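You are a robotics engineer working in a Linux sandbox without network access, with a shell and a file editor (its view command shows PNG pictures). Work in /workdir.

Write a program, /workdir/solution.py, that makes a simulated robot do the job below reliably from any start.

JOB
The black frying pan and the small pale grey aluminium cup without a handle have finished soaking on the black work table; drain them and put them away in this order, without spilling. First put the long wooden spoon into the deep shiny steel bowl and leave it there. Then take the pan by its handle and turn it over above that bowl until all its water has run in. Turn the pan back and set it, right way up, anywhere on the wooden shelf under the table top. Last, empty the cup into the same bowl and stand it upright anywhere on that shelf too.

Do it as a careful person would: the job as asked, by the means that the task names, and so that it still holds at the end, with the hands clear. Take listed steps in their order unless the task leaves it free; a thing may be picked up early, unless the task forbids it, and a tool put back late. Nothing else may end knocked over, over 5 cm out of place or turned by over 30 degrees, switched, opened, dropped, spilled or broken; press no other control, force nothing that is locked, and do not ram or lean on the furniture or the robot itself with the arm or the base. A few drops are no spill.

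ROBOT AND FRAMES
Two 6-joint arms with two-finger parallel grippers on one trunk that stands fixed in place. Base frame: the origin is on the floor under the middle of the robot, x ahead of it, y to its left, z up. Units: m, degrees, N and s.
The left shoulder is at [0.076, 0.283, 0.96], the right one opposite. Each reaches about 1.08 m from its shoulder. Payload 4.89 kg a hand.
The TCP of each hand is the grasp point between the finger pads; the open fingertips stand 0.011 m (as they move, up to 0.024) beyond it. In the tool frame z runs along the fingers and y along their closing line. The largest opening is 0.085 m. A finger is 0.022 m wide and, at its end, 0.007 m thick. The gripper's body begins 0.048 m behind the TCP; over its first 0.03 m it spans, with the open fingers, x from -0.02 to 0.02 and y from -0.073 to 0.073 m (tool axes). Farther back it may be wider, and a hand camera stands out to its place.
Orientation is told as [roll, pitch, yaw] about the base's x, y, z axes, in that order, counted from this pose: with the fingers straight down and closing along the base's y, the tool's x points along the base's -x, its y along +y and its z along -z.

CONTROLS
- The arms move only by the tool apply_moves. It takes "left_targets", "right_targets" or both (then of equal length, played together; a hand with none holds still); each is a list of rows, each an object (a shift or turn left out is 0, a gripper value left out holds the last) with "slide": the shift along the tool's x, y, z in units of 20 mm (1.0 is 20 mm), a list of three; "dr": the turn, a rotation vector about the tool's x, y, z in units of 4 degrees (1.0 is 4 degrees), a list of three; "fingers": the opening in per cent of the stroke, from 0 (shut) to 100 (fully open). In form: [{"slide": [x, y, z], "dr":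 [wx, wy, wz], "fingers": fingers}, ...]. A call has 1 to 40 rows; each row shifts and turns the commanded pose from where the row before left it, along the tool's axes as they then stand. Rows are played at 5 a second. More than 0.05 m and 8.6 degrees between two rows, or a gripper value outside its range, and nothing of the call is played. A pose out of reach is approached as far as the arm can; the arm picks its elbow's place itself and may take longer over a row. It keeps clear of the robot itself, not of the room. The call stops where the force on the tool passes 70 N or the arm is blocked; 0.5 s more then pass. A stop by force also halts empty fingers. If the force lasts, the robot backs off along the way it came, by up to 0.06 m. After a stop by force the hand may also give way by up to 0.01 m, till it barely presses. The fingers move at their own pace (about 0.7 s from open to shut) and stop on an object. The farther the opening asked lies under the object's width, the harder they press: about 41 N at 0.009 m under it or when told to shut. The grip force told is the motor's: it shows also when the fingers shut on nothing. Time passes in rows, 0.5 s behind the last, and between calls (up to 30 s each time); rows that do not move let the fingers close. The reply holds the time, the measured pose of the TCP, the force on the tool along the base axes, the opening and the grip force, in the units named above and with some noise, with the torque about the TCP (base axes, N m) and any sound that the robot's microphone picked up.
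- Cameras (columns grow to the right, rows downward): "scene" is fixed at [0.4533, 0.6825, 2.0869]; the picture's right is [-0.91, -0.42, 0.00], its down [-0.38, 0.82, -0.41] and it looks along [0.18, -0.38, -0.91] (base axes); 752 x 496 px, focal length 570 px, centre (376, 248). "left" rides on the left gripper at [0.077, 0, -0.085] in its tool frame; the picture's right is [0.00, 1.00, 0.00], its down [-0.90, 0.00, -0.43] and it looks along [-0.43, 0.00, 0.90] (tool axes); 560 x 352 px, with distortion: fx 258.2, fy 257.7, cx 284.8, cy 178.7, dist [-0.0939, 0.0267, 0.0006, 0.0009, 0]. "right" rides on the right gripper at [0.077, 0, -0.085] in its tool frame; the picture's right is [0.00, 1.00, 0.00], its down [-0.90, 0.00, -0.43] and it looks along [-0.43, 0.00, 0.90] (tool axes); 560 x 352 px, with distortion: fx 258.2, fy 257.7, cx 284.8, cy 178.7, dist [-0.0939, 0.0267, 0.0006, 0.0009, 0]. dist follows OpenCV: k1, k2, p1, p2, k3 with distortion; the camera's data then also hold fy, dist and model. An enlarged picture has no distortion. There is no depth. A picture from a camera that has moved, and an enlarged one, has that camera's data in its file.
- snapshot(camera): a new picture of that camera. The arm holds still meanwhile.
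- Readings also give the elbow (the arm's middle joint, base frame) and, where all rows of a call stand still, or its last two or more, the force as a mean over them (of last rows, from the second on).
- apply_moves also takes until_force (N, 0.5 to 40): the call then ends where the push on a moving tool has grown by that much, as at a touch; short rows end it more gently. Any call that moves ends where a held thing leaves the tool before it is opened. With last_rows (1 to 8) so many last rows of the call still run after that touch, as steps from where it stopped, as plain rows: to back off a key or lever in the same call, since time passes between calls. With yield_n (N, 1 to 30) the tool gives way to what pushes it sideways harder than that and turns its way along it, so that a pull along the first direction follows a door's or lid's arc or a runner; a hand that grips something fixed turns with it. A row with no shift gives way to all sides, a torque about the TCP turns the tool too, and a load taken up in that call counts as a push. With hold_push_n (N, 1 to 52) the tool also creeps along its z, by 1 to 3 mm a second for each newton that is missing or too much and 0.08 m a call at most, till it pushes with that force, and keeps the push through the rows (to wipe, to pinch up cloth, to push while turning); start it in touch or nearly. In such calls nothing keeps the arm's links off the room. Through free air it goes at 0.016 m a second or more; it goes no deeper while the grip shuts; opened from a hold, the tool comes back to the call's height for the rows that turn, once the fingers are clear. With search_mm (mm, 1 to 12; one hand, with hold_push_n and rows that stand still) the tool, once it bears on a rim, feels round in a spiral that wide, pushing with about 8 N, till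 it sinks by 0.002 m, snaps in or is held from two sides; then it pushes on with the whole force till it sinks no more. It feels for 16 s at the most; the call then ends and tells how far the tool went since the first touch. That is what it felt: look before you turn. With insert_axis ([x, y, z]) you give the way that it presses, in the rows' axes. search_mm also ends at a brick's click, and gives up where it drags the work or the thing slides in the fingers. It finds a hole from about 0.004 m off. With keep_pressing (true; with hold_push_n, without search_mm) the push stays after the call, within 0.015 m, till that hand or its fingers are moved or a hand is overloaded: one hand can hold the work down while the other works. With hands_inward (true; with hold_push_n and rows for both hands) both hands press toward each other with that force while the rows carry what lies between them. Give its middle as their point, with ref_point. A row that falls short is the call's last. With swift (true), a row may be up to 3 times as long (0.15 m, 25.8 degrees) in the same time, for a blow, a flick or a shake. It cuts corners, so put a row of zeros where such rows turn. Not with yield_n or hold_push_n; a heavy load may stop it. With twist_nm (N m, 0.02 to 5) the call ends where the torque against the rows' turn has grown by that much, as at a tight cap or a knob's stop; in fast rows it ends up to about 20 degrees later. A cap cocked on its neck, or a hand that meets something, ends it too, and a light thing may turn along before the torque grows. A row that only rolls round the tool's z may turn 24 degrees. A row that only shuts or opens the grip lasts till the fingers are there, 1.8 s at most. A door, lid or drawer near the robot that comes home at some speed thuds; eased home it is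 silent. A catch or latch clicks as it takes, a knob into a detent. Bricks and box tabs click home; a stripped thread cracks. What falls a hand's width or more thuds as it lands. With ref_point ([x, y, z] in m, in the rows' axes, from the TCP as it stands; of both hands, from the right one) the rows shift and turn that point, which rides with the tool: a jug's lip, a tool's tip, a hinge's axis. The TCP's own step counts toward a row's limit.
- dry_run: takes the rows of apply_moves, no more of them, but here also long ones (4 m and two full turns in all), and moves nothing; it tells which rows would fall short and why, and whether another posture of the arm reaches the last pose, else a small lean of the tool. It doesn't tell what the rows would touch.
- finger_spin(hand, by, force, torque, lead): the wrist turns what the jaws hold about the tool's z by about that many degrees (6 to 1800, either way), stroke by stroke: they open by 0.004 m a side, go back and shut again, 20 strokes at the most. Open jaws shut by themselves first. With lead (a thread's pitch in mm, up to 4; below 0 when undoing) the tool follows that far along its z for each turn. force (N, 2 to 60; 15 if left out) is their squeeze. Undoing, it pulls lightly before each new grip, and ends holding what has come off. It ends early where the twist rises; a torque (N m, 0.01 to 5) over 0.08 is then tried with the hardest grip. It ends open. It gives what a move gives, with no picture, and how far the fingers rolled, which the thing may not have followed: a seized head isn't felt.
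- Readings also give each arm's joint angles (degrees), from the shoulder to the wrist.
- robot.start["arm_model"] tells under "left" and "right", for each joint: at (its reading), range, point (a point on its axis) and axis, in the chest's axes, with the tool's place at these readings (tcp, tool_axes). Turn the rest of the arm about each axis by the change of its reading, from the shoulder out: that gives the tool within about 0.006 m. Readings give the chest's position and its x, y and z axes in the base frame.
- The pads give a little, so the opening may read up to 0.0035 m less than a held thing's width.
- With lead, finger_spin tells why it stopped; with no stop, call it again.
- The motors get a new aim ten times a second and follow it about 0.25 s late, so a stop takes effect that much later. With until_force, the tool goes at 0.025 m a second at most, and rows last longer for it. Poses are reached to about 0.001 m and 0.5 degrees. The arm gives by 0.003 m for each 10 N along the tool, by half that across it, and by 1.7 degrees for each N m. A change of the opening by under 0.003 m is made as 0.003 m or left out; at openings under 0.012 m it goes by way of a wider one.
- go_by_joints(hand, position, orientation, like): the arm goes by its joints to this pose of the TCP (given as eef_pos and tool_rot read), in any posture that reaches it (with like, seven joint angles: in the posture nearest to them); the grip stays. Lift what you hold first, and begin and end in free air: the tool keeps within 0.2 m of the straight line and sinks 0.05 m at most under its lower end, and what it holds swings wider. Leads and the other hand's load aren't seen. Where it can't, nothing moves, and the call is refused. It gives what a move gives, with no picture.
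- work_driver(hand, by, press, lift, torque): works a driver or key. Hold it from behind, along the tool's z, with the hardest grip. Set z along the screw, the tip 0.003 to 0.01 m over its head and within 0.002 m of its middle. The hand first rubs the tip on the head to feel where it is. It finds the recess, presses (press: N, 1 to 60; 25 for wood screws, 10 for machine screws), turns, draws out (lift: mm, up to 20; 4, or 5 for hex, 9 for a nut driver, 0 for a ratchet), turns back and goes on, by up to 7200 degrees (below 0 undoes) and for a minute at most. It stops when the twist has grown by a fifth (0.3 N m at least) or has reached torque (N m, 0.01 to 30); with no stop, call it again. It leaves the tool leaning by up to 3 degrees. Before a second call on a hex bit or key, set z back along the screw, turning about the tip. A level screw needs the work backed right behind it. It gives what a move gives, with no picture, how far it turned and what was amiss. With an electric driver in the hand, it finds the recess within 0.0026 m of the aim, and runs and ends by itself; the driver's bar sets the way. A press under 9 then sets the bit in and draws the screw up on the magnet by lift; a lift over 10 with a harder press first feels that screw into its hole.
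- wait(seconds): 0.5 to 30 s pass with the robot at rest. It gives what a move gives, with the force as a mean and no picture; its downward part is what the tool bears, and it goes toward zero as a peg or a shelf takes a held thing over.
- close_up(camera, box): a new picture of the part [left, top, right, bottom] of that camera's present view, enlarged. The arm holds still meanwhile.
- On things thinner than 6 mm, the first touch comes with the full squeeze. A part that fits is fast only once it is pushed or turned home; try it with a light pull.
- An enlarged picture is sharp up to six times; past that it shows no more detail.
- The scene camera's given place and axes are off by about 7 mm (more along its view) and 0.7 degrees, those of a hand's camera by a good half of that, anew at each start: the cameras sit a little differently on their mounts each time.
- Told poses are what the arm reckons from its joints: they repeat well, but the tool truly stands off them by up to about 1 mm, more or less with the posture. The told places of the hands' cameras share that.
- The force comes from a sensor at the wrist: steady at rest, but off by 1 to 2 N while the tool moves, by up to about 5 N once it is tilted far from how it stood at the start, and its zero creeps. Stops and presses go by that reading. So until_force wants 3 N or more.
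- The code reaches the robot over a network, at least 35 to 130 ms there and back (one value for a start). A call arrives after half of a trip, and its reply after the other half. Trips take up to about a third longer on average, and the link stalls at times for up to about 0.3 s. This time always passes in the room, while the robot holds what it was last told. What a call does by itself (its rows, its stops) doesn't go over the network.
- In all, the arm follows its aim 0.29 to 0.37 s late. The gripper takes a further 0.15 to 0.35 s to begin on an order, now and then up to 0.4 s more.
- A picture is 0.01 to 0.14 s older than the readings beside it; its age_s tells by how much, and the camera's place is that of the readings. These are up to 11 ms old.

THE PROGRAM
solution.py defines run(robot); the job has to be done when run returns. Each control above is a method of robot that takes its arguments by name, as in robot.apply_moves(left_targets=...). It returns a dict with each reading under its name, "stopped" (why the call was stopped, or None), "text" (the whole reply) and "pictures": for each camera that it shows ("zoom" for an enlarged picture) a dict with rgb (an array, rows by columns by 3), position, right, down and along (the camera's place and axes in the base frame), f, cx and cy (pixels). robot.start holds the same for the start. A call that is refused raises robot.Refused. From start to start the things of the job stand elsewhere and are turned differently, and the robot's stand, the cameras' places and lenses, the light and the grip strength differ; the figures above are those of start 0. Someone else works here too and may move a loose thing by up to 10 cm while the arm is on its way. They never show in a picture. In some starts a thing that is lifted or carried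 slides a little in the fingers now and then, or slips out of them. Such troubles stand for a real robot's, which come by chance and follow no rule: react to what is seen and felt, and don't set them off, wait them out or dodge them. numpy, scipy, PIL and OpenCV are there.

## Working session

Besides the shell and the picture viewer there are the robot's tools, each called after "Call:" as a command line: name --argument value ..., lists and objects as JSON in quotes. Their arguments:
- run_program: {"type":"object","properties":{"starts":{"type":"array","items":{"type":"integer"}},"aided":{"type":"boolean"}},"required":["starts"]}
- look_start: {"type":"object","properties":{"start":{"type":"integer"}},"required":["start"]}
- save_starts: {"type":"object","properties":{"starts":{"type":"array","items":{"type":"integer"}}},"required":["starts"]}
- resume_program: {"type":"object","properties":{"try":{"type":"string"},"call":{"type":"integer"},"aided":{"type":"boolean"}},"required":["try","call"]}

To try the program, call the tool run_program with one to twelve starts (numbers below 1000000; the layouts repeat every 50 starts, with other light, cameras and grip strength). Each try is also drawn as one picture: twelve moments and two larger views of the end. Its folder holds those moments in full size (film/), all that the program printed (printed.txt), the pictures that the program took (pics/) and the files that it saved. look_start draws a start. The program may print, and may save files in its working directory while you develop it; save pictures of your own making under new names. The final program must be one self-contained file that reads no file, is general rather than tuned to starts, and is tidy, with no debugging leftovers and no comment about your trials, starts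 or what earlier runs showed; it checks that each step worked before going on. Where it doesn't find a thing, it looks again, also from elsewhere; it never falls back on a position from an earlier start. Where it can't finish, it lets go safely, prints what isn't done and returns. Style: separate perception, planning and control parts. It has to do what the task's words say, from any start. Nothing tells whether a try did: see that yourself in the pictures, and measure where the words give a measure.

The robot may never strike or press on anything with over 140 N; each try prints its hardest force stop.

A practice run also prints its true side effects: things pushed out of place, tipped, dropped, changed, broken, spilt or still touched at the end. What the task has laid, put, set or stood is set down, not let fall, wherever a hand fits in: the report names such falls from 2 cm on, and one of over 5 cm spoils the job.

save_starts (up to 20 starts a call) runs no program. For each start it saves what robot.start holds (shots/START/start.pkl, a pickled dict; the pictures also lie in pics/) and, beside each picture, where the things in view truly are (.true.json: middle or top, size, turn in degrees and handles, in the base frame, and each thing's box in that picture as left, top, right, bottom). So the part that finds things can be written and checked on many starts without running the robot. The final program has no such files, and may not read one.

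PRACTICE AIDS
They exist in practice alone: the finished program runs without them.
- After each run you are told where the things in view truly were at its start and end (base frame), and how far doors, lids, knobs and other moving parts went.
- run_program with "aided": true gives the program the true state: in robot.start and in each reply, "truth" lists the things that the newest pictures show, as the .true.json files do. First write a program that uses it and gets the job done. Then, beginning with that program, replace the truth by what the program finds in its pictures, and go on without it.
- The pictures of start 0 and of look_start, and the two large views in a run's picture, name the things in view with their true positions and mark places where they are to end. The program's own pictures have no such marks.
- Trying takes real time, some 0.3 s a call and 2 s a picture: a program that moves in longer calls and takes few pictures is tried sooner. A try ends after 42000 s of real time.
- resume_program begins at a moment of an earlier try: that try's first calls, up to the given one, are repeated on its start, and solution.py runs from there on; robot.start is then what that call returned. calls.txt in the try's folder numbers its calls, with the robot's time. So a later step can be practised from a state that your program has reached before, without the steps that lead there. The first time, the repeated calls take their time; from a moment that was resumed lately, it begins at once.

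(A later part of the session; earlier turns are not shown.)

```bash
cd /workdir; ls; ls src dev runs; wc -l src/* dev/*; cat mk.sh
```

```text
__pycache__
cam.py
dev
devlib.py
mk.sh
mont.py
pics
runs
shots
solution.py
src
start0
tab.py
v
dev:
base.py
e1.py
e2.py
e3.py
e4.py
e5.py
e6.py
e7.py
e8.py
e9.py
kin.py
lib0.py
offl.py
plan0.py
x1.py
x2.py
x3.py

runs:
002_start1
004_start0
005_start0
006_start0
007_start0
008_start0
009_start0
010_start0
011_start0
012_start12
012_start21
012_start32
012_start33
012_start36
012_start4
013_start0
013_start100
013_start150
013_start200
013_start50
014_start150
015_start150

src:
a_head.py
c_model.py
d_plan.py
e_control.py
  132 src/a_head.py
  195 src/c_model.py
  181 src/d_plan.py
  120 src/e_control.py
   32 dev/base.py
   15 dev/e1.py
   35 dev/e2.py
   27 dev/e3.py
   15 dev/e4.py
   11 dev/e5.py
   19 dev/e6.py
    7 dev/e7.py
   25 dev/e8.py
   14 dev/e9.py
   58 dev/kin.py
   51 dev/lib0.py
   18 dev/offl.py
   51 dev/plan0.py
   45 dev/x1.py
   18 dev/x2.py
   37 dev/x3.py
 1106 total
#!/bin/bash
cat "$@" > solution.py; python3 -m py_compile solution.py
```

```bash
cd /workdir; cat src/a_head.py src/c_model.py
```

```text
"""Put the spoon into the bowl, drain the pan and the cup into it and stand both on the shelf.

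The left arm does the work; the right hand only holds its camera over the table.
Parts: geometry, perception, planning, control, and the job that joins them.
Poses are 4 x 4 matrices in the base frame; lengths are in m and angles in degrees.
"""
from dataclasses import dataclass
from itertools import product

import cv2
import numpy as np
from scipy.interpolate import BSpline
from scipy.ndimage import gaussian_filter1d, map_coordinates
from scipy.optimize import least_squares
from scipy.spatial.transform import Rotation

# Measures of the furniture and of the things. A vessel's frame lies in the middle of its rim, z up,
# the pan's x along its handle. The spoon's frame lies at the tip of its head, x along its shaft.
TABLE_TOP, TABLE_THICKNESS, SHELF_TOP = 0.928, 0.04, 0.425
SPOON_LENGTH, SPOON_RADIUS = 0.299, 0.006
HANDLE_END, HANDLE_SLOPE = 0.316, 12.0


@dataclass(frozen=True)
class Vessel:
    name: str
    radius: float
    foot_radius: float
    height: float


PAN = Vessel('pan', 0.140, 0.100, 0.048)
BOWL = Vessel('bowl', 0.085, 0.035, 0.101)
CUP = Vessel('cup', 0.041, 0.020, 0.080)


class Trouble(Exception):
    """A step that can't be done."""


# ================================================================================================
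# Geometry
# ================================================================================================
X, Y, Z = np.eye(3)
FINGERS_DOWN = np.diag([-1.0, 1.0, -1.0, 1.0])
inverse = np.linalg.inv


def shift(x=0.0, y=0.0, z=0.0):
    """Pose of a shift; arrays give arrays of poses."""
    offset = np.stack(np.broadcast_arrays(x, y, z), -1)
    pose = np.tile(np.eye(4), offset.shape[:-1] + (1, 1))
    pose[..., :3, 3] = offset
    return pose


def turn(axis, degrees):
    """Pose of a turn about a unit axis; an array of angles gives an array of poses."""
    return spin(np.multiply.outer(np.radians(degrees), axis))


def spin(rotation_vector):
    pose = np.tile(np.eye(4), np.shape(rotation_vector)[:-1] + (1, 1))
    pose[..., :3, :3] = Rotation.from_rotvec(rotation_vector).as_matrix()
    return pose


def place(pose):
    return pose[..., :3, 3]


def heading(pose):
    return np.degrees(np.arctan2(pose[..., 1, 0], pose[..., 0, 0]))


def moved(pose, offset):
    """The pose shifted along the base axes."""
    return shift(*offset) @ pose


def carry_points(poses, points):
    return points @ np.swapaxes(poses[..., :3, :3], -1, -2) + poses[..., None, :3, 3]


def ring(radius, z=0.0, count=24):
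    angle = np.linspace(0, 2 * np.pi, count, endpoint=False)
    return np.c_[radius * np.cos(angle), radius * np.sin(angle), np.full(count, z)]


def steps(poses):
    """Shifts and rotation vectors (degrees) from each pose to the next, in the axes of the former."""
    change = inverse(poses[:-1]) @ poses[1:]
    return place(change), np.degrees(Rotation.from_matrix(change[:, :3, :3]).as_rotvec())


def difference(a, b):
    """Distance and angle between two poses."""
    return tuple(np.linalg.norm(part) for part in steps(np.array([a, b])))


def straight(start, end):
    """Path from one pose to another. A path maps fractions from 0 to 1 to poses."""
    turn_by = Rotation.from_matrix(end[:3, :3] @ start[:3, :3].T).as_rotvec()

    def path(fractions):
        poses = spin(np.outer(fractions, turn_by)) @ start
        poses[:, :3, 3] = place(start) + np.outer(fractions, place(end) - place(start))
        return poses
    return path


def curve(corners):
    """Function of fractions that runs from the first row to the last and rounds the rows between."""
    degree = min(2, len(corners) - 1)
    knots = np.r_[[0.0] * degree, np.linspace(0, 1, len(corners) - degree + 1), [1.0] * degree]
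    return BSpline(knots, np.array(corners, float), degree)


def level_path(corners, grip):
    """Path of the tool that keeps a gripped thing level along corners of (x, y, z, heading)."""
    line = curve(corners)

    def path(fractions):
        x, y, z, angle = line(fractions).T
        return shift(x, y, z) @ turn(Z, angle) @ grip
    return path


def sampled(path, count=12):
    return path(np.linspace(0, 1, count))


# ================================================================================================
# Planning: the arm and the room
# ================================================================================================
def dot(a, b):
    return (a * b).sum(-1)


def beads(start, end, radius, count):
    """Spheres (middle, radius) that fill a link."""
    return [(start + (end - start) * k, radius) for k in np.linspace(0, 1, count)]


def sphere_gap(a, b):
    distance = np.linalg.norm(a[0][:, :, None] - b[0][:, None], axis=-1)
    return (distance - a[1][:, None] - b[1]).min()


class ArmModel:
    """Closed-form kinematics of the left arm (elbow up) and its links as spheres."""
    JOINTS = [0, 1, 3, 4, 5, 6]

    def __init__(self, start):
        model = start['arm_model']['left']
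        self.flipped = False
        points = np.array(model['point'])[self.JOINTS]
        axes = np.array(model['axis'])[self.JOINTS]
        self.limits = np.array(model['range'])[self.JOINTS]
        self.base = points[0] + start['chest position']
        flat = points - np.outer((points - points[0]) @ axes[1], axes[1])
        self.upper, self.fore = np.linalg.norm(np.diff(flat[1:4], axis=0), axis=1)
        self.aside = (points[0] - points[4]) @ axes[1]
        self.wrist = (points[5] - points[4]) @ axes[4]
        self.hand = np.linalg.norm(points[4] + self.wrist * axes[4] - model['tcp'])

    def frames(self, joints):
        """The arm plane's normal, the elbow, the forearm's end in the wrist's plane, and the wrist's axis."""
        pan, lift, bend, pitch = np.radians(joints[:, :4]).T
        ahead = np.c_[np.cos(pan), -np.sin(pan), 0 * pan]

        def leaning(angle):
            return ahead * np.sin(angle)[:, None] + Z * np.cos(angle)[:, None]
        normal = np.cross(Z, ahead)
        elbow = self.base + self.upper * leaning(lift)
        joint = elbow + self.fore * leaning(lift + bend) - self.aside * normal
        return normal, elbow, joint, leaning(lift + bend - pitch + np.pi / 2)

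    def tool_poses(self, joints):
        normal, _, joint, axis = self.frames(joints)
        swing, roll = np.radians(joints[:, 4:5]), np.radians(joints[:, 5:6])
        along = -normal * np.cos(swing) - np.cross(axis, normal) * np.sin(swing)
        across = -axis * np.cos(roll) + np.cross(along, axis) * np.sin(roll)
        poses = shift(*(joint + self.wrist * axis + self.hand * along).T)
        poses[:, :3, :3] = np.stack([across, np.cross(along, across), along], -1)
        return poses

    def joints(self, poses):
        """Joint angles for an array of tool poses; a pose out of reach gets a straight elbow."""
        along, across = poses[:, :3, 2], poses[:, :3, 0]
        reach = place(poses) - self.hand * along - self.base
        azimuth = np.arctan2(reach[:, 1], reach[:, 0])
        azimuth += np.arcsin(np.minimum(self.aside / np.hypot(reach[:, 0], reach[:, 1]), 1))
        ahead = np.c_[np.cos(azimuth), np.sin(azimuth), 0 * azimuth]
        normal = np.cross(Z, ahead)
        swing = np.arccos(np.clip(-dot(along, normal), -0.999999, 0.999999)) * (-1 if self.flipped else 1)
        axis = np.cross(along, normal) / np.sin(swing)[:, None]
        out, up = dot(reach - self.wrist * axis, ahead), reach[:, 2] - self.wrist * axis[:, 2]
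        cosine = (out ** 2 + up ** 2 - self.upper ** 2 - self.fore ** 2) / (2 * self.upper * self.fore)
        bend = np.arccos(np.clip(cosine, -1, 1))
        lift = np.arctan2(out, up) - np.arctan2(self.fore * np.sin(bend), self.upper + self.fore * np.cos(bend))
        pitch = lift + bend + np.pi / 2 - np.arctan2(dot(axis, ahead), axis[:, 2])
        roll = np.arctan2(dot(np.cross(axis, across), along), -dot(axis, across))
        joints = np.degrees(np.c_[-azimuth, lift, bend, pitch, swing, roll])
        middle = self.limits.mean(1)
        joints[0] = (joints[0] - middle + 180) % 360 - 180 + middle
        return np.degrees(np.unwrap(np.radians(joints), axis=0))

    def joint_path(self, *poses):
        """Path of the tool while the joints turn evenly; it rounds the poses between the ends."""
        line = curve([self.joints(pose[None])[0] for pose in poses])
        return lambda fractions: self.tool_poses(line(fractions))

    def links(self, joints, poses):
        normal, elbow, joint, axis = self.frames(joints)
        fore_end, centre = joint + self.aside * normal, joint + self.wrist * axis
        base = np.broadcast_to(self.base, elbow.shape)

        def tool(*point):
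            return carry_points(poses, np.array([point]))[:, 0]
        links = {
            'base': beads(base, base - 0.14 * Z, 0.07, 3),
            'upper': beads(base - 0.138 * normal, elbow - 0.138 * normal, 0.055, 9)
            + beads(elbow - 0.16 * normal, elbow + 0.01 * normal, 0.06, 5),
            'fore': beads(elbow, fore_end, 0.042, 10),
            'wrist': beads(fore_end + 0.02 * normal, joint, 0.042, 4) + beads(joint - 0.02 * axis, centre, 0.042, 4),
            'hand': beads(tool(0, 0, -self.hand - 0.02), tool(0, 0, -0.1), 0.042, 6)
            + beads(tool(0, -0.05, -0.066), tool(0, 0.05, -0.066), 0.022, 5) + [(tool(0.075, 0, -0.097), 0.035)],
        }
        return {name: (np.stack([s[0] for s in spheres], 1), np.array([s[1] for s in spheres]))
                for name, spheres in links.items()}


def box(low, high):
    """Obstacles are functions that give the distance of points from them."""
    def distance(points):
        out = np.maximum(np.array(low) - points, points - np.array(high))
        return np.linalg.norm(np.maximum(out, 0), axis=-1) + np.minimum(out.max(-1), 0)
    return distance


def drum(rim, radius):
    """An upright cylinder that ends at the given middle of its rim."""
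    def distance(points):
        out = np.stack([np.linalg.norm(points[..., :2] - rim[:2], axis=-1) - radius,
                        np.maximum(points[..., 2] - rim[2], rim[2] - 0.1 - points[..., 2])], -1)
        return np.linalg.norm(np.maximum(out, 0), axis=-1) + np.minimum(out.max(-1), 0)
    return distance


def rod(start, end, radius):
    def distance(points):
        part = np.clip((points - start) @ (end - start) / np.sum((end - start) ** 2), 0, 1)
        return np.linalg.norm(points - start - part[..., None] * (end - start), axis=-1) - radius
    return distance


def outline(vessel):
    """Points on the outside of a vessel, in its frame."""
    middle = (vessel.radius + vessel.foot_radius) / 2
    points = [ring(vessel.radius), ring(middle + 0.005, -vessel.height / 2), ring(vessel.foot_radius, -vessel.height),
              ring(vessel.foot_radius / 2, -vessel.height, 8)]
    if vessel is PAN:
        points.append([handle_point(reach) for reach in np.linspace(0.17, HANDLE_END, 5)])
    return np.vstack(points)


def handle_point(reach):
    """Point on the handle's axis at this distance from the pan's middle, in the pan's frame."""
    return np.array([reach, 0, 0.003 + (reach - 0.185) * np.tan(np.radians(HANDLE_SLOPE))])


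class Room:
    """What is known to stand about, and how much room a motion of the arm leaves."""
    METRES_PER_DEGREE = 0.002

    def __init__(self, arm):
        self.arm = arm
        self.obstacles = {'stand': box([-0.14, -0.52, 0.0], [0.15, 0.52, 0.8])}

    def add_table(self, edge):
        """Only the front strip counts as free: low things stand behind it, and tall ones farther back."""
        self.obstacles['table'] = box([edge, -2, TABLE_TOP - TABLE_THICKNESS], [2, 2, TABLE_TOP])
        self.obstacles['low things'] = box([edge + 0.28, -2, TABLE_TOP], [2, 2, TABLE_TOP + 0.09])
        self.obstacles['tall things'] = box([edge + 0.49, -2, TABLE_TOP], [2, 2, TABLE_TOP + 0.45])

    def add_shelf(self, shelf):
        self.obstacles['shelf'] = box([shelf.front, -2, 0], [2, 2, SHELF_TOP])
        self.obstacles['right leg'] = box([shelf.front - 0.08, -2, 0], [2, shelf.right, TABLE_TOP - 0.08])
        self.obstacles['left leg'] = box([shelf.front - 0.08, shelf.left, 0], [2, 2, TABLE_TOP - 0.08])
        for number, (low, high) in enumerate(shelf.taken):
            self.obstacles[f'shelf thing {number}'] = box([*low, SHELF_TOP], [*high, SHELF_TOP + 0.15])

    def add_vessel(self, vessel, pose):
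        body = drum(place(pose), vessel.radius)
        handle = rod(*carry_points(pose, np.array([handle_point(PAN.radius), handle_point(HANDLE_END)])), 0.015)
        self.obstacles[vessel.name] = (lambda p: np.minimum(body(p), handle(p))) if vessel is PAN else body

    def add_spoon(self, pose):
        self.obstacles['spoon'] = rod(place(pose), place(pose @ shift(SPOON_LENGTH)), SPOON_RADIUS)

    def margins(self, poses, load=None, ignore=(), load_ignores=()):
        """Room left by the joints, the links and the load (points in the tool's frame) along tool poses."""
        joints = self.arm.joints(poses)
        links = self.arm.links(joints, poses)
        to_limit = np.minimum(joints - self.arm.limits[:, 0], self.arm.limits[:, 1] - joints).min()
        to_singular = (90 - np.abs(np.abs(joints[:, 4]) - 90)).min() - 8
        result = {'joints': min(to_limit, to_singular) * self.METRES_PER_DEGREE}
        for a, b in (('hand', 'fore'), ('hand', 'upper'), ('hand', 'base'), ('wrist', 'upper'), ('wrist', 'base')):
            result[f'{a}/{b}'] = sphere_gap(links[a], links[b])
        points, radii = (np.concatenate([links[name][k] for name in ('upper', 'fore', 'wrist', 'hand')], -1 - (k == 0))
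                         for k in (0, 1))
        obstacles = {name: distance for name, distance in self.obstacles.items() if name not in ignore}
        for name, distance in obstacles.items():
            result[f'arm/{name}'] = (distance(points) - radii).min()
        if load is not None:
            points = carry_points(poses, load)
            for name in obstacles.keys() - set(load_ignores):
                result[f'load/{name}'] = obstacles[name](points).min()
            for name in ('base', 'upper', 'fore'):
                result[f'load/{name}'] = sphere_gap((points[:, ::3], np.zeros(len(load[::3]))), links[name])
        return result

    def margin(self, poses, load=None, ignore=(), load_ignores=()):
        return min(self.margins(poses, load, ignore, load_ignores).values())
```

```bash
cd /workdir; cat src/d_plan.py src/e_control.py
```

```text
# ================================================================================================
# Planning: grips and motions. A grip is the tool's pose in the frame of the thing it holds.
# ================================================================================================
AMPLE = 0.05
SPOON_HOLD, SPOON_LEAN = 0.22, 48.0
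# By roll angle: how high the lip must be over the bowl's rim for the vessel and the hand to clear it,
# and when each angle is reached, so that the water runs in a thin, even stream.
LIP_OVER_BOWL = {'pan': ((0, 20, 40, 90, 140), (0.068, 0.052, 0.032, 0.03, 0.045)),
                 'cup': ((0, 45, 60, 90, 120), (0.1, 0.07, 0.064, 0.048, 0.048))}
ROLL_TIMES = {'pan': ((0, 10, 20, 26, 36, 60, 125, 140), (0, 3, 11, 14.5, 17.5, 20.4, 22.8, 23.8)),
              'cup': ((0, 20, 50, 75, 110, 120), (0, 1.4, 4.4, 6.2, 7.4, 8))}


def best(what, options, margin, cost=lambda option: 0.0, least=0.008):
    """The option that leaves most room, up to an ample margin, at least cost."""
    rated = [(margin(option), option) for option in options]
    rated = [(min(room, AMPLE) - cost(option), option) for room, option in rated if room >= least]
    if not rated:
        raise Trouble(f'there is no room to {what}')
    return max(rated, key=lambda pair: pair[0])[1]


def load_of(vessel, grip):
    return carry_points(inverse(grip), outline(vessel))


def pan_pinch(lean):
    """From above on the handle. It can't bear the pan, but slides and turns it on the table."""
    return shift(*handle_point(0.18)) @ turn(Y, -lean) @ turn(Z, 180) @ FINGERS_DOWN


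def pan_grip(slant=39.0, rise=28.0):
    """Slantwise on the handle, so that its end bears on the gripper's body and the pan can't droop."""
    handle = shift(*handle_point(0.185)) @ turn(Y, -HANDLE_SLOPE)
    return handle @ turn(X, -rise) @ turn(Z, -slant) @ turn(Y, -90) @ turn(Z, -90) @ shift(z=-0.005)


def cup_grip(dip=15.0):
    """From the side, camera on top, low down where the cup is narrow enough for the jaws."""
    return shift(z=0.035 - CUP.height) @ turn(Y, dip - 90) @ turn(Z, 180) @ FINGERS_DOWN @ shift(z=-0.005)


def pouring_poses(vessel, bowl, angle, rolls, side=1):
    """Poses of a vessel that rolls about its lip (on its +y or -y side), which stays low over the bowl's middle."""
    rolls = np.asarray(rolls, float)
    tilted = turn(X, -side * rolls) @ shift(y=-side * vessel.radius)
    height = np.interp(rolls, *LIP_OVER_BOWL[vessel.name])
    return shift(*place(bowl)) @ turn(Z, angle) @ shift(0, -side * 0.015, height) @ tilted


def spoon_in_bowl(bowl, angle):
    """The spoon with its tip just over the bowl's bottom and its shaft just over the rim."""
    return shift(*place(bowl)) @ turn(Z, angle) @ shift(-0.025, 0, 0.012 - BOWL.height) @ turn(Y, -SPOON_LEAN)


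def corner(pose, near=0.0):
    """A level pose as (x, y, z, heading), with the heading that lies within half a turn of near."""
    return np.r_[place(pose), (heading(pose) - near + 180) % 360 - 180 + near]


class Planner:
    """Chooses among ways to do each step by the room that they leave."""
    PAN_HEADING = -200.0

    def __init__(self, arm, room):
        self.arm, self.room = arm, room
        self.edge = self.shelf = None

    def transit(self, start, goal, load=None, ignore=()):
        """Path through free air: direct, else over the things, else round the table's edge."""
        ways = [[]] + [[moved(start, rise * Z), moved(goal, rise * Z)] for rise in (0.08, 0.16)]
        if min(place(start)[2], place(goal)[2]) < TABLE_TOP:
            for back, y, low in product((0.13, 0.2), (0.3, 0.5, 0.7), (0.6, 0.7)):
                gates = [shift(self.edge - back, y, z) @ turn(Y, -10) @ FINGERS_DOWN for z in (low, 1.2)]
                ways.append(gates if place(start)[2] < place(goal)[2] else gates[::-1])
        needed = min(AMPLE, self.room.margin(np.array([start, goal]), load, ignore)) - 0.01
        rated = []
        for way in ways:
            path = self.arm.joint_path(start, *way, goal)
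            rated.append((self.room.margin(sampled(path, 25), load, ignore), path))
            if rated[-1][0] >= needed:
                return path
        margin, path = max(rated, key=lambda pair: pair[0])
        if margin < 0.008:
            raise Trouble('there is no free way for the arm')
        return path

    def pour_margin(self, vessel, grip, bowl, angle, side=1):
        rolls = np.linspace(0, ROLL_TIMES[vessel.name][0][-1], 9)
        return self.room.margin(pouring_poses(vessel, bowl, angle, rolls, side) @ grip, load_of(vessel, grip),
                                ignore=('pan', vessel.name), load_ignores=('bowl',))

    def pan_pour(self, grip, bowl):
        """Heading of the pan's handle while it pours."""
        return best('turn the pan over', np.arange(-240.0, -169, 10), lambda angle: self.pour_margin(PAN, grip, bowl, angle),
                    lambda angle: abs(angle - self.PAN_HEADING) * 1e-4)

    def spoon_place(self, spoon, bowl, cup):
        """Grip for the spoon and the way it leans in the bowl: out of the pan's way and not over the cup."""
        def margin(option):
            flip, angle = option
            grip, goal = spoon_grip(flip), spoon_in_bowl(bowl, angle)
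            taking = self.room.margin(np.array([spoon @ grip, goal @ grip]), ignore=('spoon', 'pan', 'bowl'))
            return min(taking, pan_room[angle], cup_room[angle])

        def spoon_grip(flip):
            return shift(SPOON_HOLD) @ turn(Z, flip) @ FINGERS_DOWN
        pan_room, cup_room, angles = {}, {}, np.arange(-180.0, 180, 15)
        for angle in angles:
            self.room.add_spoon(spoon_in_bowl(bowl, angle) @ turn(Y, 5))
            pan_room[angle] = max(self.pour_margin(PAN, pan_grip(), bowl, turn_to) for turn_to in (-230, -210, -190))
            cup_room[angle] = 0.01 + self.room.obstacles['spoon'](place(cup) + 0.1 * Z) / 4
        del self.room.obstacles['spoon']
        flip, angle = best('lean the spoon in the bowl', product((0, 180), angles), margin,
                           lambda option: abs(option[1] + 20) * 1e-4 - option[0] * 1e-5)
        return spoon_grip(flip), angle

    def pan_slide(self, pan, bowl):
        """Grip and corners to slide the pan to a free spot and turn its handle toward the robot."""
        start = corner(pan, -60)
        x = self.edge + PAN.foot_radius + 0.01
        y = max(start[1], place(bowl)[1] + BOWL.radius + HANDLE_END + 0.06, self.shelf.right + 0.62)
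        way = y - start[1]
        corners = [start, [x, start[1] + 0.1 * way, start[2], start[3]], [x, start[1] + 0.5 * way, start[2], start[3] - 12],
                   [x, y, start[2], min(start[3] - 45, -45)], [x, y, start[2], -110], [x, y, start[2], -178]]
        ignore = ('pan', 'low things')
        lean = best('slide the pan', (11, 20, 30),
                    lambda lean: self.room.margin(sampled(level_path(corners, pan_pinch(lean)), 20), ignore=ignore),
                    lambda lean: lean * 1e-3)
        return pan_pinch(lean), corners

    def shelf_spot(self, vessel, grip, headings):
        """Where the vessel is to stand on the shelf, as (x, y, z, heading)."""
        def margin(spot):
            poses = level_path([spot, spot + [0, 0, 0.04, 0], spot + [-0.1, 0, 0.05, 0]], grip)
            return self.room.margin(sampled(poses, 3), load_of(vessel, grip), (vessel.name,), ('shelf',))
        x = self.shelf.front + vessel.foot_radius + 0.035
        spots = [np.array([x, y, SHELF_TOP + vessel.height, angle]) for angle in headings
                 for y in np.arange(self.shelf.right + vessel.radius, self.shelf.left - vessel.radius, 0.02)]
        rated = [(margin(spot), spot) for spot in spots]
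        return best(f'stand the {vessel.name} on the shelf', rated, lambda pair: pair[0], lambda pair: -0.1 * pair[0])[1]

    def shelf_route(self, vessel, grip, start, spot):
        """Corners from over the table, round its edge, to just over the spot on the shelf."""
        def corners(option):
            back, y, angle, rise = option
            x, goal = self.edge - vessel.radius - back, spot + [0, 0, 0.025, 0]
            angle += spot[3]
            return [start, [x, y, start[2] + 0.02, angle], [x, y, start[2] - 0.1, angle], [x, y, spot[2] + rise, angle],
                    goal + [-0.1, 0, 0.025, 0], goal]

        def margin(option):
            poses = sampled(level_path(corners(option), grip), 30)
            return self.room.margin(poses, load_of(vessel, grip), (vessel.name,), ('shelf', 'bowl'))
        options = product((0.06, 0.1), (0.45, 0.55, 0.65), (-35, -20, 0, 20), (0.1, 0.18))
        return corners(best(f'bring the {vessel.name} to the shelf', options, margin))

    def cup_approach(self, cup):
        """Heading from which the hand comes at the cup."""
        def margin(angle):
            grasp = shift(*place(cup)) @ turn(Z, angle) @ cup_grip()
            poses = np.array([grasp @ shift(z=-0.09), grasp, moved(grasp, 0.06 * Z), moved(grasp, 0.12 * Z)])
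            return self.room.margin(poses, ignore=('cup', 'table'))
        return best('reach the cup', np.arange(-80.0, 81, 10), margin, lambda angle: abs(angle) * 5e-5)

    def cup_pour(self, grip, start, bowl):
        """Side of the cup that pours, and corners that bring it from just over the table to the bowl."""
        def corners(option):
            side, angle, back = option
            goal = corner(pouring_poses(CUP, bowl, angle, [0], side)[0])
            high = np.r_[start[:2], goal[2] + 0.01, start[3]]
            return [start, high, (high + goal) / 2 - [back, 0, 0, 0], goal]

        def margin(option):
            way = self.room.margin(sampled(level_path(corners(option), grip), 16)[1:], load_of(CUP, grip), ('cup', 'table'))
            return min(way + 0.01, self.pour_margin(CUP, grip, bowl, option[1], option[0]))
        options = product((1, -1), np.arange(-60.0, 61, 15), (0.0, 0.12))
        option = best('empty the cup', options, margin, lambda option: abs(option[1] - start[3]) * 5e-5 + option[2] * 0.02)
        return option[0], corners(option)


# ================================================================================================
# Control
# ================================================================================================
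@dataclass(frozen=True)
class Pace:
    """Top speed (m/s), top rate of turn (degrees/s) and the time taken to reach them."""
    speed: float
    turning: float
    ramp: float


BRISK = Pace(0.22, 38, 0.5)
CAREFUL = Pace(0.07, 20, 0.6)
CARRYING = Pace(0.2, 34, 0.9)
STEADY = Pace(0.07, 12, 2.0)
SLIDING = Pace(0.04, 12, 1.6)
CREEPING = Pace(0.01, 4, 1.2)
ROWS_PER_SECOND, ROWS_PER_CALL, STROKE = 5, 40, 0.085


def timed(path, pace):
    """Cut a path into runs of poses, one for each call, that start and end gently."""
    fractions = np.linspace(0, 1, 200)
    shifts, turns = steps(path(fractions))
    clock = np.r_[0, np.cumsum(np.maximum(np.linalg.norm(shifts, axis=1) / pace.speed,
                                          np.linalg.norm(turns, axis=1) / pace.turning) + 1e-6)]
    calls = int(np.ceil(clock[-1] / (ROWS_PER_CALL / ROWS_PER_SECOND - pace.ramp)))
    share = clock[-1] / calls
    ramp = min(pace.ramp, np.sqrt(share * pace.ramp))
    count = min(ROWS_PER_CALL, int(np.ceil((max(share, ramp) + ramp) * ROWS_PER_SECOND)))
    time = (np.arange(count) + 0.5) / ROWS_PER_SECOND
    progress = np.cumsum(np.sin(np.pi / 2 * np.minimum(1, np.minimum(time, time[::-1]) / ramp)) ** 2)
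    return [path(np.interp((call + progress / progress[-1]) * share, clock, fractions)) for call in range(calls)]


class Hand:
    """One arm with its gripper and camera."""

    def __init__(self, robot, side):
        self.robot, self.side = robot, side
        self.reading = robot.start
        self.aim = self.pose
        self.loaded = False

    def read(self, name):
        return np.array(self.reading[f'{self.side}_{name}'])

    @property
    def pose(self):
        pose = shift(*self.read('eef_pos'))
        pose[:3, :3] = Rotation.from_euler('xyz', self.read('tool_rot'), degrees=True).as_matrix()
        return pose @ FINGERS_DOWN

    @property
    def opening(self):
        return float(self.read('opening'))

    def play(self, poses, opening=None, **options):
        """One row for each pose; tells whether all were played. A loaded arm sags, so its rows start from its aim."""
        shifts, turns = steps(np.concatenate([[self.aim if self.loaded else self.pose], poses]))
        rows = [{'slide': (a / 0.02).tolist(), 'dr': (b / 4).tolist()} for a, b in zip(shifts, turns)]
        if opening is not None:
            rows[0]['fingers'] = 100 * opening / STROKE
        self.reading = self.robot.apply_moves(**{f'{self.side}_targets': rows}, **options)
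        self.aim = self.pose if self.reading['stopped'] else poses[-1]
        return not self.reading['stopped']

    def play_all(self, poses, opening=None):
        for first in range(0, len(poses), ROWS_PER_CALL):
            if not self.play(poses[first:first + ROWS_PER_CALL], opening):
                raise Trouble(f'the {self.side} arm was stopped: {self.reading["stopped"]}')
        distance, angle = difference(self.aim, self.pose)
        if distance > 0.025 or angle > 7:
            self.aim = self.pose
            raise Trouble(f'the {self.side} arm fell short of its goal')

    def follow(self, path, pace, opening=None):
        for poses in timed(path, pace):
            self.play_all(poses, opening)

    def go(self, goal, pace, opening=None):
        self.follow(straight(self.aim, goal), pace, opening)

    def go_by_joints(self, goal, joints):
        angles = Rotation.from_matrix((goal @ FINGERS_DOWN)[:3, :3]).as_euler('xyz', degrees=True)
        self.reading = self.robot.go_by_joints(hand=self.side, position=place(goal).tolist(),
                                               orientation=angles.tolist(), like=np.insert(joints, 2, 0).tolist())
        self.aim = self.pose
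        if self.reading['stopped']:
            raise Trouble(f'the {self.side} arm was stopped: {self.reading["stopped"]}')

    def lower_to_touch(self, depth, force):
        """Sink until the push has grown by this force; tells whether it did."""
        drops = np.linspace(0, depth, int(np.ceil(depth / 0.003)) + 1)[1:]
        return not self.play(shift(z=-drops) @ self.aim, until_force=force)

    def set_opening(self, opening):
        row = {'fingers': 100 * opening / STROKE}
        self.reading = self.robot.apply_moves(**{f'{self.side}_targets': [row]})

    def grip(self, opening=0.0):
        self.set_opening(opening)
        self.loaded = True

    def release(self, opening):
        self.set_opening(opening)
        self.loaded = False

    def holds(self, least, most):
        return least < self.opening < most and self.read('grasp_force') > 5

    def bears(self):
        """The downward force on the tool at rest."""
        self.reading = self.robot.wait(seconds=0.5)
        return -self.read('mean force')[2]

    def picture(self):
        return View(self.robot.snapshot(camera=self.side)['pictures'][self.side])
```

```bash
cd /workdir; cat dev/base.py dev/x1.py dev/x3.py dev/offl.py; cat /tmp/var.py; cat /tmp/t3.py
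```

```text
import os, time, pickle, sys
from types import SimpleNamespace as NS
np.set_printoptions(suppress=True, precision=3, linewidth=200)
class Woke(BaseException): pass
class Watch:
    """Dev wrapper: logs calls and aborts when the water wakes."""
    def __init__(s, robot, guard=True):
        s.r=robot; s.start=robot.start; s.Refused=robot.Refused; s.t=robot.start['t']; s.guard=guard; s.n=0; s.truth={}; s.verbose=False; s.awake=False; s.note(robot.start)
    def note(s,rep):
        for t in rep.get('truth',[]): s.truth[t['name'].split()[-1]]=t
    def __getattr__(s,name):
        def call(**kw):
            t0=time.time(); rep=getattr(s.r,name)(**kw); real=time.time()-t0; s.n+=1; s.note(rep)
            if 't' in rep:
                sim=rep['t']-s.t; s.t=rep['t']; s.last=rep
                slow=real>25+9*sim
                if s.verbose or rep.get('stopped') or slow!=s.awake:
                    print(f'  #{s.n} {name} t={s.t:.1f} real={real:.0f} sim={sim:.1f}',np.array(rep['left_eef_pos']),'F',rep['left_wrist_force'],'T',rep['left_wrist_torque'],'op',rep['left_opening'],rep.get('stopped') or '',flush=True)
                s.awake=slow
                if slow and s.guard: raise Woke()
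            return rep
        return call
def start_number(): return int(os.getcwd().split('start')[-1].split('_')[0])
def true_pose(t):
    n=t['name'].split()[-1]; c=np.array(t['centre'])
    if n=='pan':
        h=np.array(t['handles'][0]); a=np.degrees(np.arctan2(h[1]-c[1],h[0]-c[0])); return shift(c[0],c[1],0.976)@turn(Z,a)@shift(-0.088)
    if n=='spoon':
        h=np.array(t['handles'][0]); a=np.degrees(np.arctan2(h[1]-c[1],h[0]-c[0])); return shift(*c)@turn(Z,a)@shift(-0.1495,0,0.001)
    return shift(c[0],c[1],t['foot_top_z'][1])
def brief(t): return f"{t['name'].split()[-1]} c{t['centre']} yaw{t['yaw']} tilt{t['tilt']} z{t['foot_top_z']} h{t.get('handles')}"
class View:
    def __init__(s,p): s.p=p
VAR={0:(39,28,0.0),50:(37,28,0.003),100:(37,50,0.003),150:(36,70,0.003),200:(35,28,0.003)}
def run(robot):
    try: main(Watch(robot))
    except Woke: print('WOKE')
    except Trouble as e: print('TROUBLE',e)
def main(w):
    slant,rise,over=VAR[start_number()]; print('variant',slant,rise,over)
    L=Hand(w,'left'); R=Hand(w,'right'); A=ArmModel(w.start); room=Room(A); P=Planner(A,room)
    R.go(shift(0.35,-0.3,1.3)@FINGERS_DOWN,BRISK)
    L.follow(P.transit(L.aim,shift(0.62,0.3,1.35)@turn(Y,8)@FINGERS_DOWN),BRISK); L.picture()
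    pan,bowl,cup,spoon=(true_pose(w.truth[n]) for n in('pan','bowl','cup','spoon')); off=round(place(pan)[1]-0.5,1)
    P.edge=0.57; P.shelf=NS(front=0.73,right=0.12+off,left=1.06+off,taken=[((0.85,0.68+off),(1.15,1.05+off))]); room.add_table(0.57); room.add_shelf(P.shelf)
    for v,p in((PAN,pan),(BOWL,bowl),(CUP,cup)): room.add_vessel(v,p)
    G,lean=P.spoon_place(spoon,bowl,cup); g=spoon@G
    L.follow(P.transit(L.aim,moved(g,0.08*Z)),BRISK,0.045); L.go(g,CAREFUL); L.grip(); L.go(moved(g,0.08*Z),CAREFUL)
    goal=spoon_in_bowl(bowl,lean)@G
    L.follow(A.joint_path(L.aim,moved(g,0.25*Z),moved(goal,0.2*Z),moved(goal,0.12*Z)),CARRYING); L.go(goal,CAREFUL); L.lower_to_touch(0.012,3); L.release(0.04); L.go(L.aim@shift(z=-0.07),CAREFUL); L.picture(); print(brief(w.truth['spoon']))
    room.add_spoon(spoon_in_bowl(bowl,lean)@turn(Y,5))
    G,cs=P.pan_slide(pan,bowl); g=moved(pan@G,[0,{0:0,50:0.003,100:0.006,150:0.002,200:0.004}[start_number()],0])
    L.follow(P.transit(L.aim,g@shift(z=-0.08),ignore=('low things',)),BRISK,0.05); L.go(g,CAREFUL); L.grip(); print('pinched',L.opening,L.read('grasp_force'),L.read('wrist_force'))
    cs[0]=corner(L.aim@inverse(G)); L.follow(level_path(cs,G),SLIDING); L.release(0.05); want=L.pose@inverse(G); L.go(L.aim@shift(z=-0.1),CAREFUL); L.picture()
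    pan=true_pose(w.truth['pan']); print('slid',corner(want),corner(pan)); room.add_vessel(PAN,pan)
    G=pan_grip(slant,rise); out=(pan@turn(Y,-HANDLE_SLOPE)@turn(X,-rise))[:3,:3]@-Y; g=moved(pan@G,-over*out)
    L.follow(A.joint_path(L.aim,moved(L.aim,0.06*Z),moved(g,0.06*out+0.1*Z),moved(g,0.06*out)),BRISK,0.045)
    w.verbose=True
    L.go(moved(g,0.012*out),CAREFUL); L.go(g,CREEPING); L.set_opening(0.03); L.grip()
    ref=None
    def rel(tag):
        nonlocal ref
        L.bears(); L.picture(); t=w.truth['pan']; pts=carry_points(inverse(L.pose@inverse(G)),np.array([t['centre'],t['handles'][0]]))
        if ref is None: ref=pts; print(tag,pts.ravel())
        print(tag,((pts-ref)*1000).round(1).ravel(),t['tilt'],t['foot_top_z'],'err',np.array(difference(L.aim,L.pose)))
    rel('gripped'); g=L.aim
    L.go(moved(g,0.012*Z),CREEPING); rel('12')
    L.go(moved(g,0.03*Z),CREEPING); rel('30')
    L.go(moved(g,0.1*Z),STEADY); rel('100')
    w.wait(seconds=10); rel('wait')
    if rise<40:
        a=P.pan_pour(G,bowl); L.follow(level_path([corner(L.aim@inverse(G),-200),corner(pouring_poses(PAN,bowl,a,[0])[0],-200)],G),STEADY); rel('bowl')
        L.follow(lambda f:pouring_poses(PAN,bowl,a,10*f)@G,CREEPING); rel('roll10'); R.picture(); w.snapshot(camera='scene')
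        L.follow(lambda f:pouring_poses(PAN,bowl,a,10-10*f)@G,CREEPING); rel('roll0')
        spot=P.shelf_spot(PAN,G,(-210,-200,-190)); r=P.shelf_route(PAN,G,corner(L.aim@inverse(G),-200),spot)
        L.follow(level_path(r,G),STEADY); rel('shelf')
class View:
    def __init__(s,p): s.p=p
def run(robot):
    try: main(Watch(robot))
    except Woke: print('WOKE')
    except Trouble as e: print('TROUBLE',e)
def grip_of(slant,rise,reach,depth):
    handle = shift(*handle_point(reach)) @ turn(Y, -HANDLE_SLOPE)
    return handle @ turn(X, -rise) @ turn(Z, -slant) @ turn(Y, -90) @ turn(Z, -90) @ shift(z=-depth)
def main(w):
    slant,rise,reach,depth,over=VARIANT
    st=pickle.load(open('/workdir/shots/0/start.pkl','rb')); A=ArmModel(st)
    L=Hand(w,'left'); R=Hand(w,'right'); L.picture(); pan=true_pose(w.truth['pan'])
    if LOOK:
        R.go(shift(0.46,0.2,1.2)@turn(X,50)@turn(Z,90)@FINGERS_DOWN,BRISK); R.go(shift(0.46,0.4,1.03)@turn(X,62)@turn(Z,90)@FINGERS_DOWN,BRISK)
    G=grip_of(slant,rise,reach,depth); out=(pan@turn(Y,-HANDLE_SLOPE)@turn(X,-rise))[:3,:3]@-Y; g=moved(pan@G,-over*out)
    L.follow(A.joint_path(L.aim,moved(L.aim,0.06*Z),moved(g,0.06*out+0.1*Z),moved(g,0.06*out)),BRISK,0.045)
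    w.verbose=True
    L.go(moved(g,0.012*out),CAREFUL); L.go(g,CREEPING); L.set_opening(0.03); L.grip(); w.verbose=False
    ref=None
    def rel(tag,look=False):
        nonlocal ref
        L.picture(); t=w.truth['pan']; pts=carry_points(inverse(L.pose@inverse(G)),np.array([t['centre'],t['handles'][0]]))
        if ref is None: ref=pts; print(tag,pts.ravel())
        print(tag,w.t,place(L.pose)[2],((pts-ref)*1000).round(1).ravel(),t['tilt'],L.opening,L.read('grasp_force'),L.read('wrist_force'),L.read('wrist_torque'))
        if look and LOOK:
            p=R.picture().p; c=(place(L.pose@shift(z=-0.04))-p['position'])@np.array([p['right'],p['down'],p['along']]).T; u,v=p['cx']+p['f']*c[0]/c[2],p['cy']+p['f']*c[1]/c[2]
            w.close_up(camera='right',box=[int(max(0,u-100)),int(max(0,v-65)),int(min(560,u+100)),int(min(352,v+65))])
    rel('gripped',True); g=L.aim
    L.go(moved(g,0.012*Z),CREEPING); rel('12')
    L.go(moved(g,0.03*Z),CREEPING); rel('30',True)
    w.guard=False
    L.go(moved(g,0.11*Z),STEADY); rel('110',True)
    if w.awake: return
    w.guard=True
    L.go(moved(L.aim,[0,-0.15,0]),STEADY); rel('side')
    L.go(moved(L.aim,[0,0.15,0.05]),STEADY); rel('back')
import pickle,time,json,glob,sys
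for f in ('a_head','c_model','d_plan'): exec(open(f'/workdir/src/{f}.py').read())
from types import SimpleNamespace as NS
def layout(k):
    T={}
    for f in glob.glob(f'/workdir/shots/{k}/pics/*.true.json'):
        for t in json.load(open(f))['things']: T[t['name'].split()[-1]]=t
    return T
def setup(k):
    st=pickle.load(open(f'/workdir/shots/{k}/start.pkl','rb')); A=ArmModel(st); T=layout(k)
    off=round(T['pan']['centre'][1]-0.5,1) if 'pan' in T else round(T['spoon']['centre'][1]-0.5,1)
    room=Room(A); P=Planner(A,room); P.edge=0.57; P.shelf=NS(front=0.73,right=0.12+off,left=1.06+off,taken=[((0.85,0.68+off),(1.15,1.05+off))])
    room.add_table(0.57); room.add_shelf(P.shelf)
    pan=shift(0.73,0.5+off,0.976); bowl=shift(*T['bowl']['centre'][:2],1.029); cup=shift(*T['cup']['centre'][:2],1.008)
    spoon=shift(0.731,0.35+off,0.985)@turn(Z,90)
    for v,p in((PAN,pan),(BOWL,bowl),(CUP,cup)): room.add_vessel(v,p)
    return st,A,room,P,off,pan,bowl,cup,spoon
def worst(m): k=min(m,key=m.get); return f'{m[k]:.3f}({k})'
VARIANT=(35,55,0.17,0.005,0.001); LOOK=True
exec(open('/workdir/dev/offl.py').read())
for k in map(int,sys.argv[1:]):
  s=str(k); t0=time.time()
  try:
    st,A,room,P,off,pan,bowl,cup,spoon=setup(k);  s=f'{k} off{off} b{place(bowl)[:2]} c{place(cup)[:2]} '
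    G,lean=P.spoon_place(spoon,bowl,cup); room.add_spoon(spoon_in_bowl(bowl,lean)@turn(Y,5)); s+=f'lean {lean} fl{G[0,0]:.0f} '
    pg,cs=P.pan_slide(pan,bowl); G=pan_grip()
    a=P.pan_pour(G,bowl); s+=f'pour {a} {P.pour_margin(PAN,G,bowl,a):.3f} '
    spot=P.shelf_spot(PAN,G,(-210,-200,-190)); st0=corner(pouring_poses(PAN,bowl,a,[0])[0],-200)
    r=P.shelf_route(PAN,G,st0,spot); s+=f'spot {spot[[1,3]].round(2)} {np.round(r[3],2)} '+worst(room.margins(sampled(level_path(r,G),60),load_of(PAN,G),('pan',),('shelf','bowl')))
    room.add_vessel(PAN,shift(*spot[:3])@turn(Z,spot[3])); A.flipped=True
    G=cup_grip(); take=P.cup_approach(cup); s+=f'\n      cup {take} '+worst(room.margins((cup@turn(Z,take)@G)[None],ignore=('cup','table')))
    side,cs=P.cup_pour(G,np.r_[place(cup)+0.02*Z,take],bowl); pour=cs[-1][3]; s+=f' {side} {pour:.0f} '+worst(room.margins(pouring_poses(CUP,bowl,pour,np.linspace(0,120,13),side)@G,load_of(CUP,G),('cup',),('bowl',)))
    spot=P.shelf_spot(CUP,G,np.arange(-45,46,15)); 
    r=P.shelf_route(CUP,G,cs[-1],spot); s+=f' spot {spot[[1,3]].round(2)} {np.round(r[3],2)} '+worst(room.margins(sampled(level_path(r,G),60),load_of(CUP,G),('cup',),('shelf','bowl')))
  except (Trouble,KeyError) as e: s+=repr(e)
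  print(s,round(time.time()-t0,1))
```

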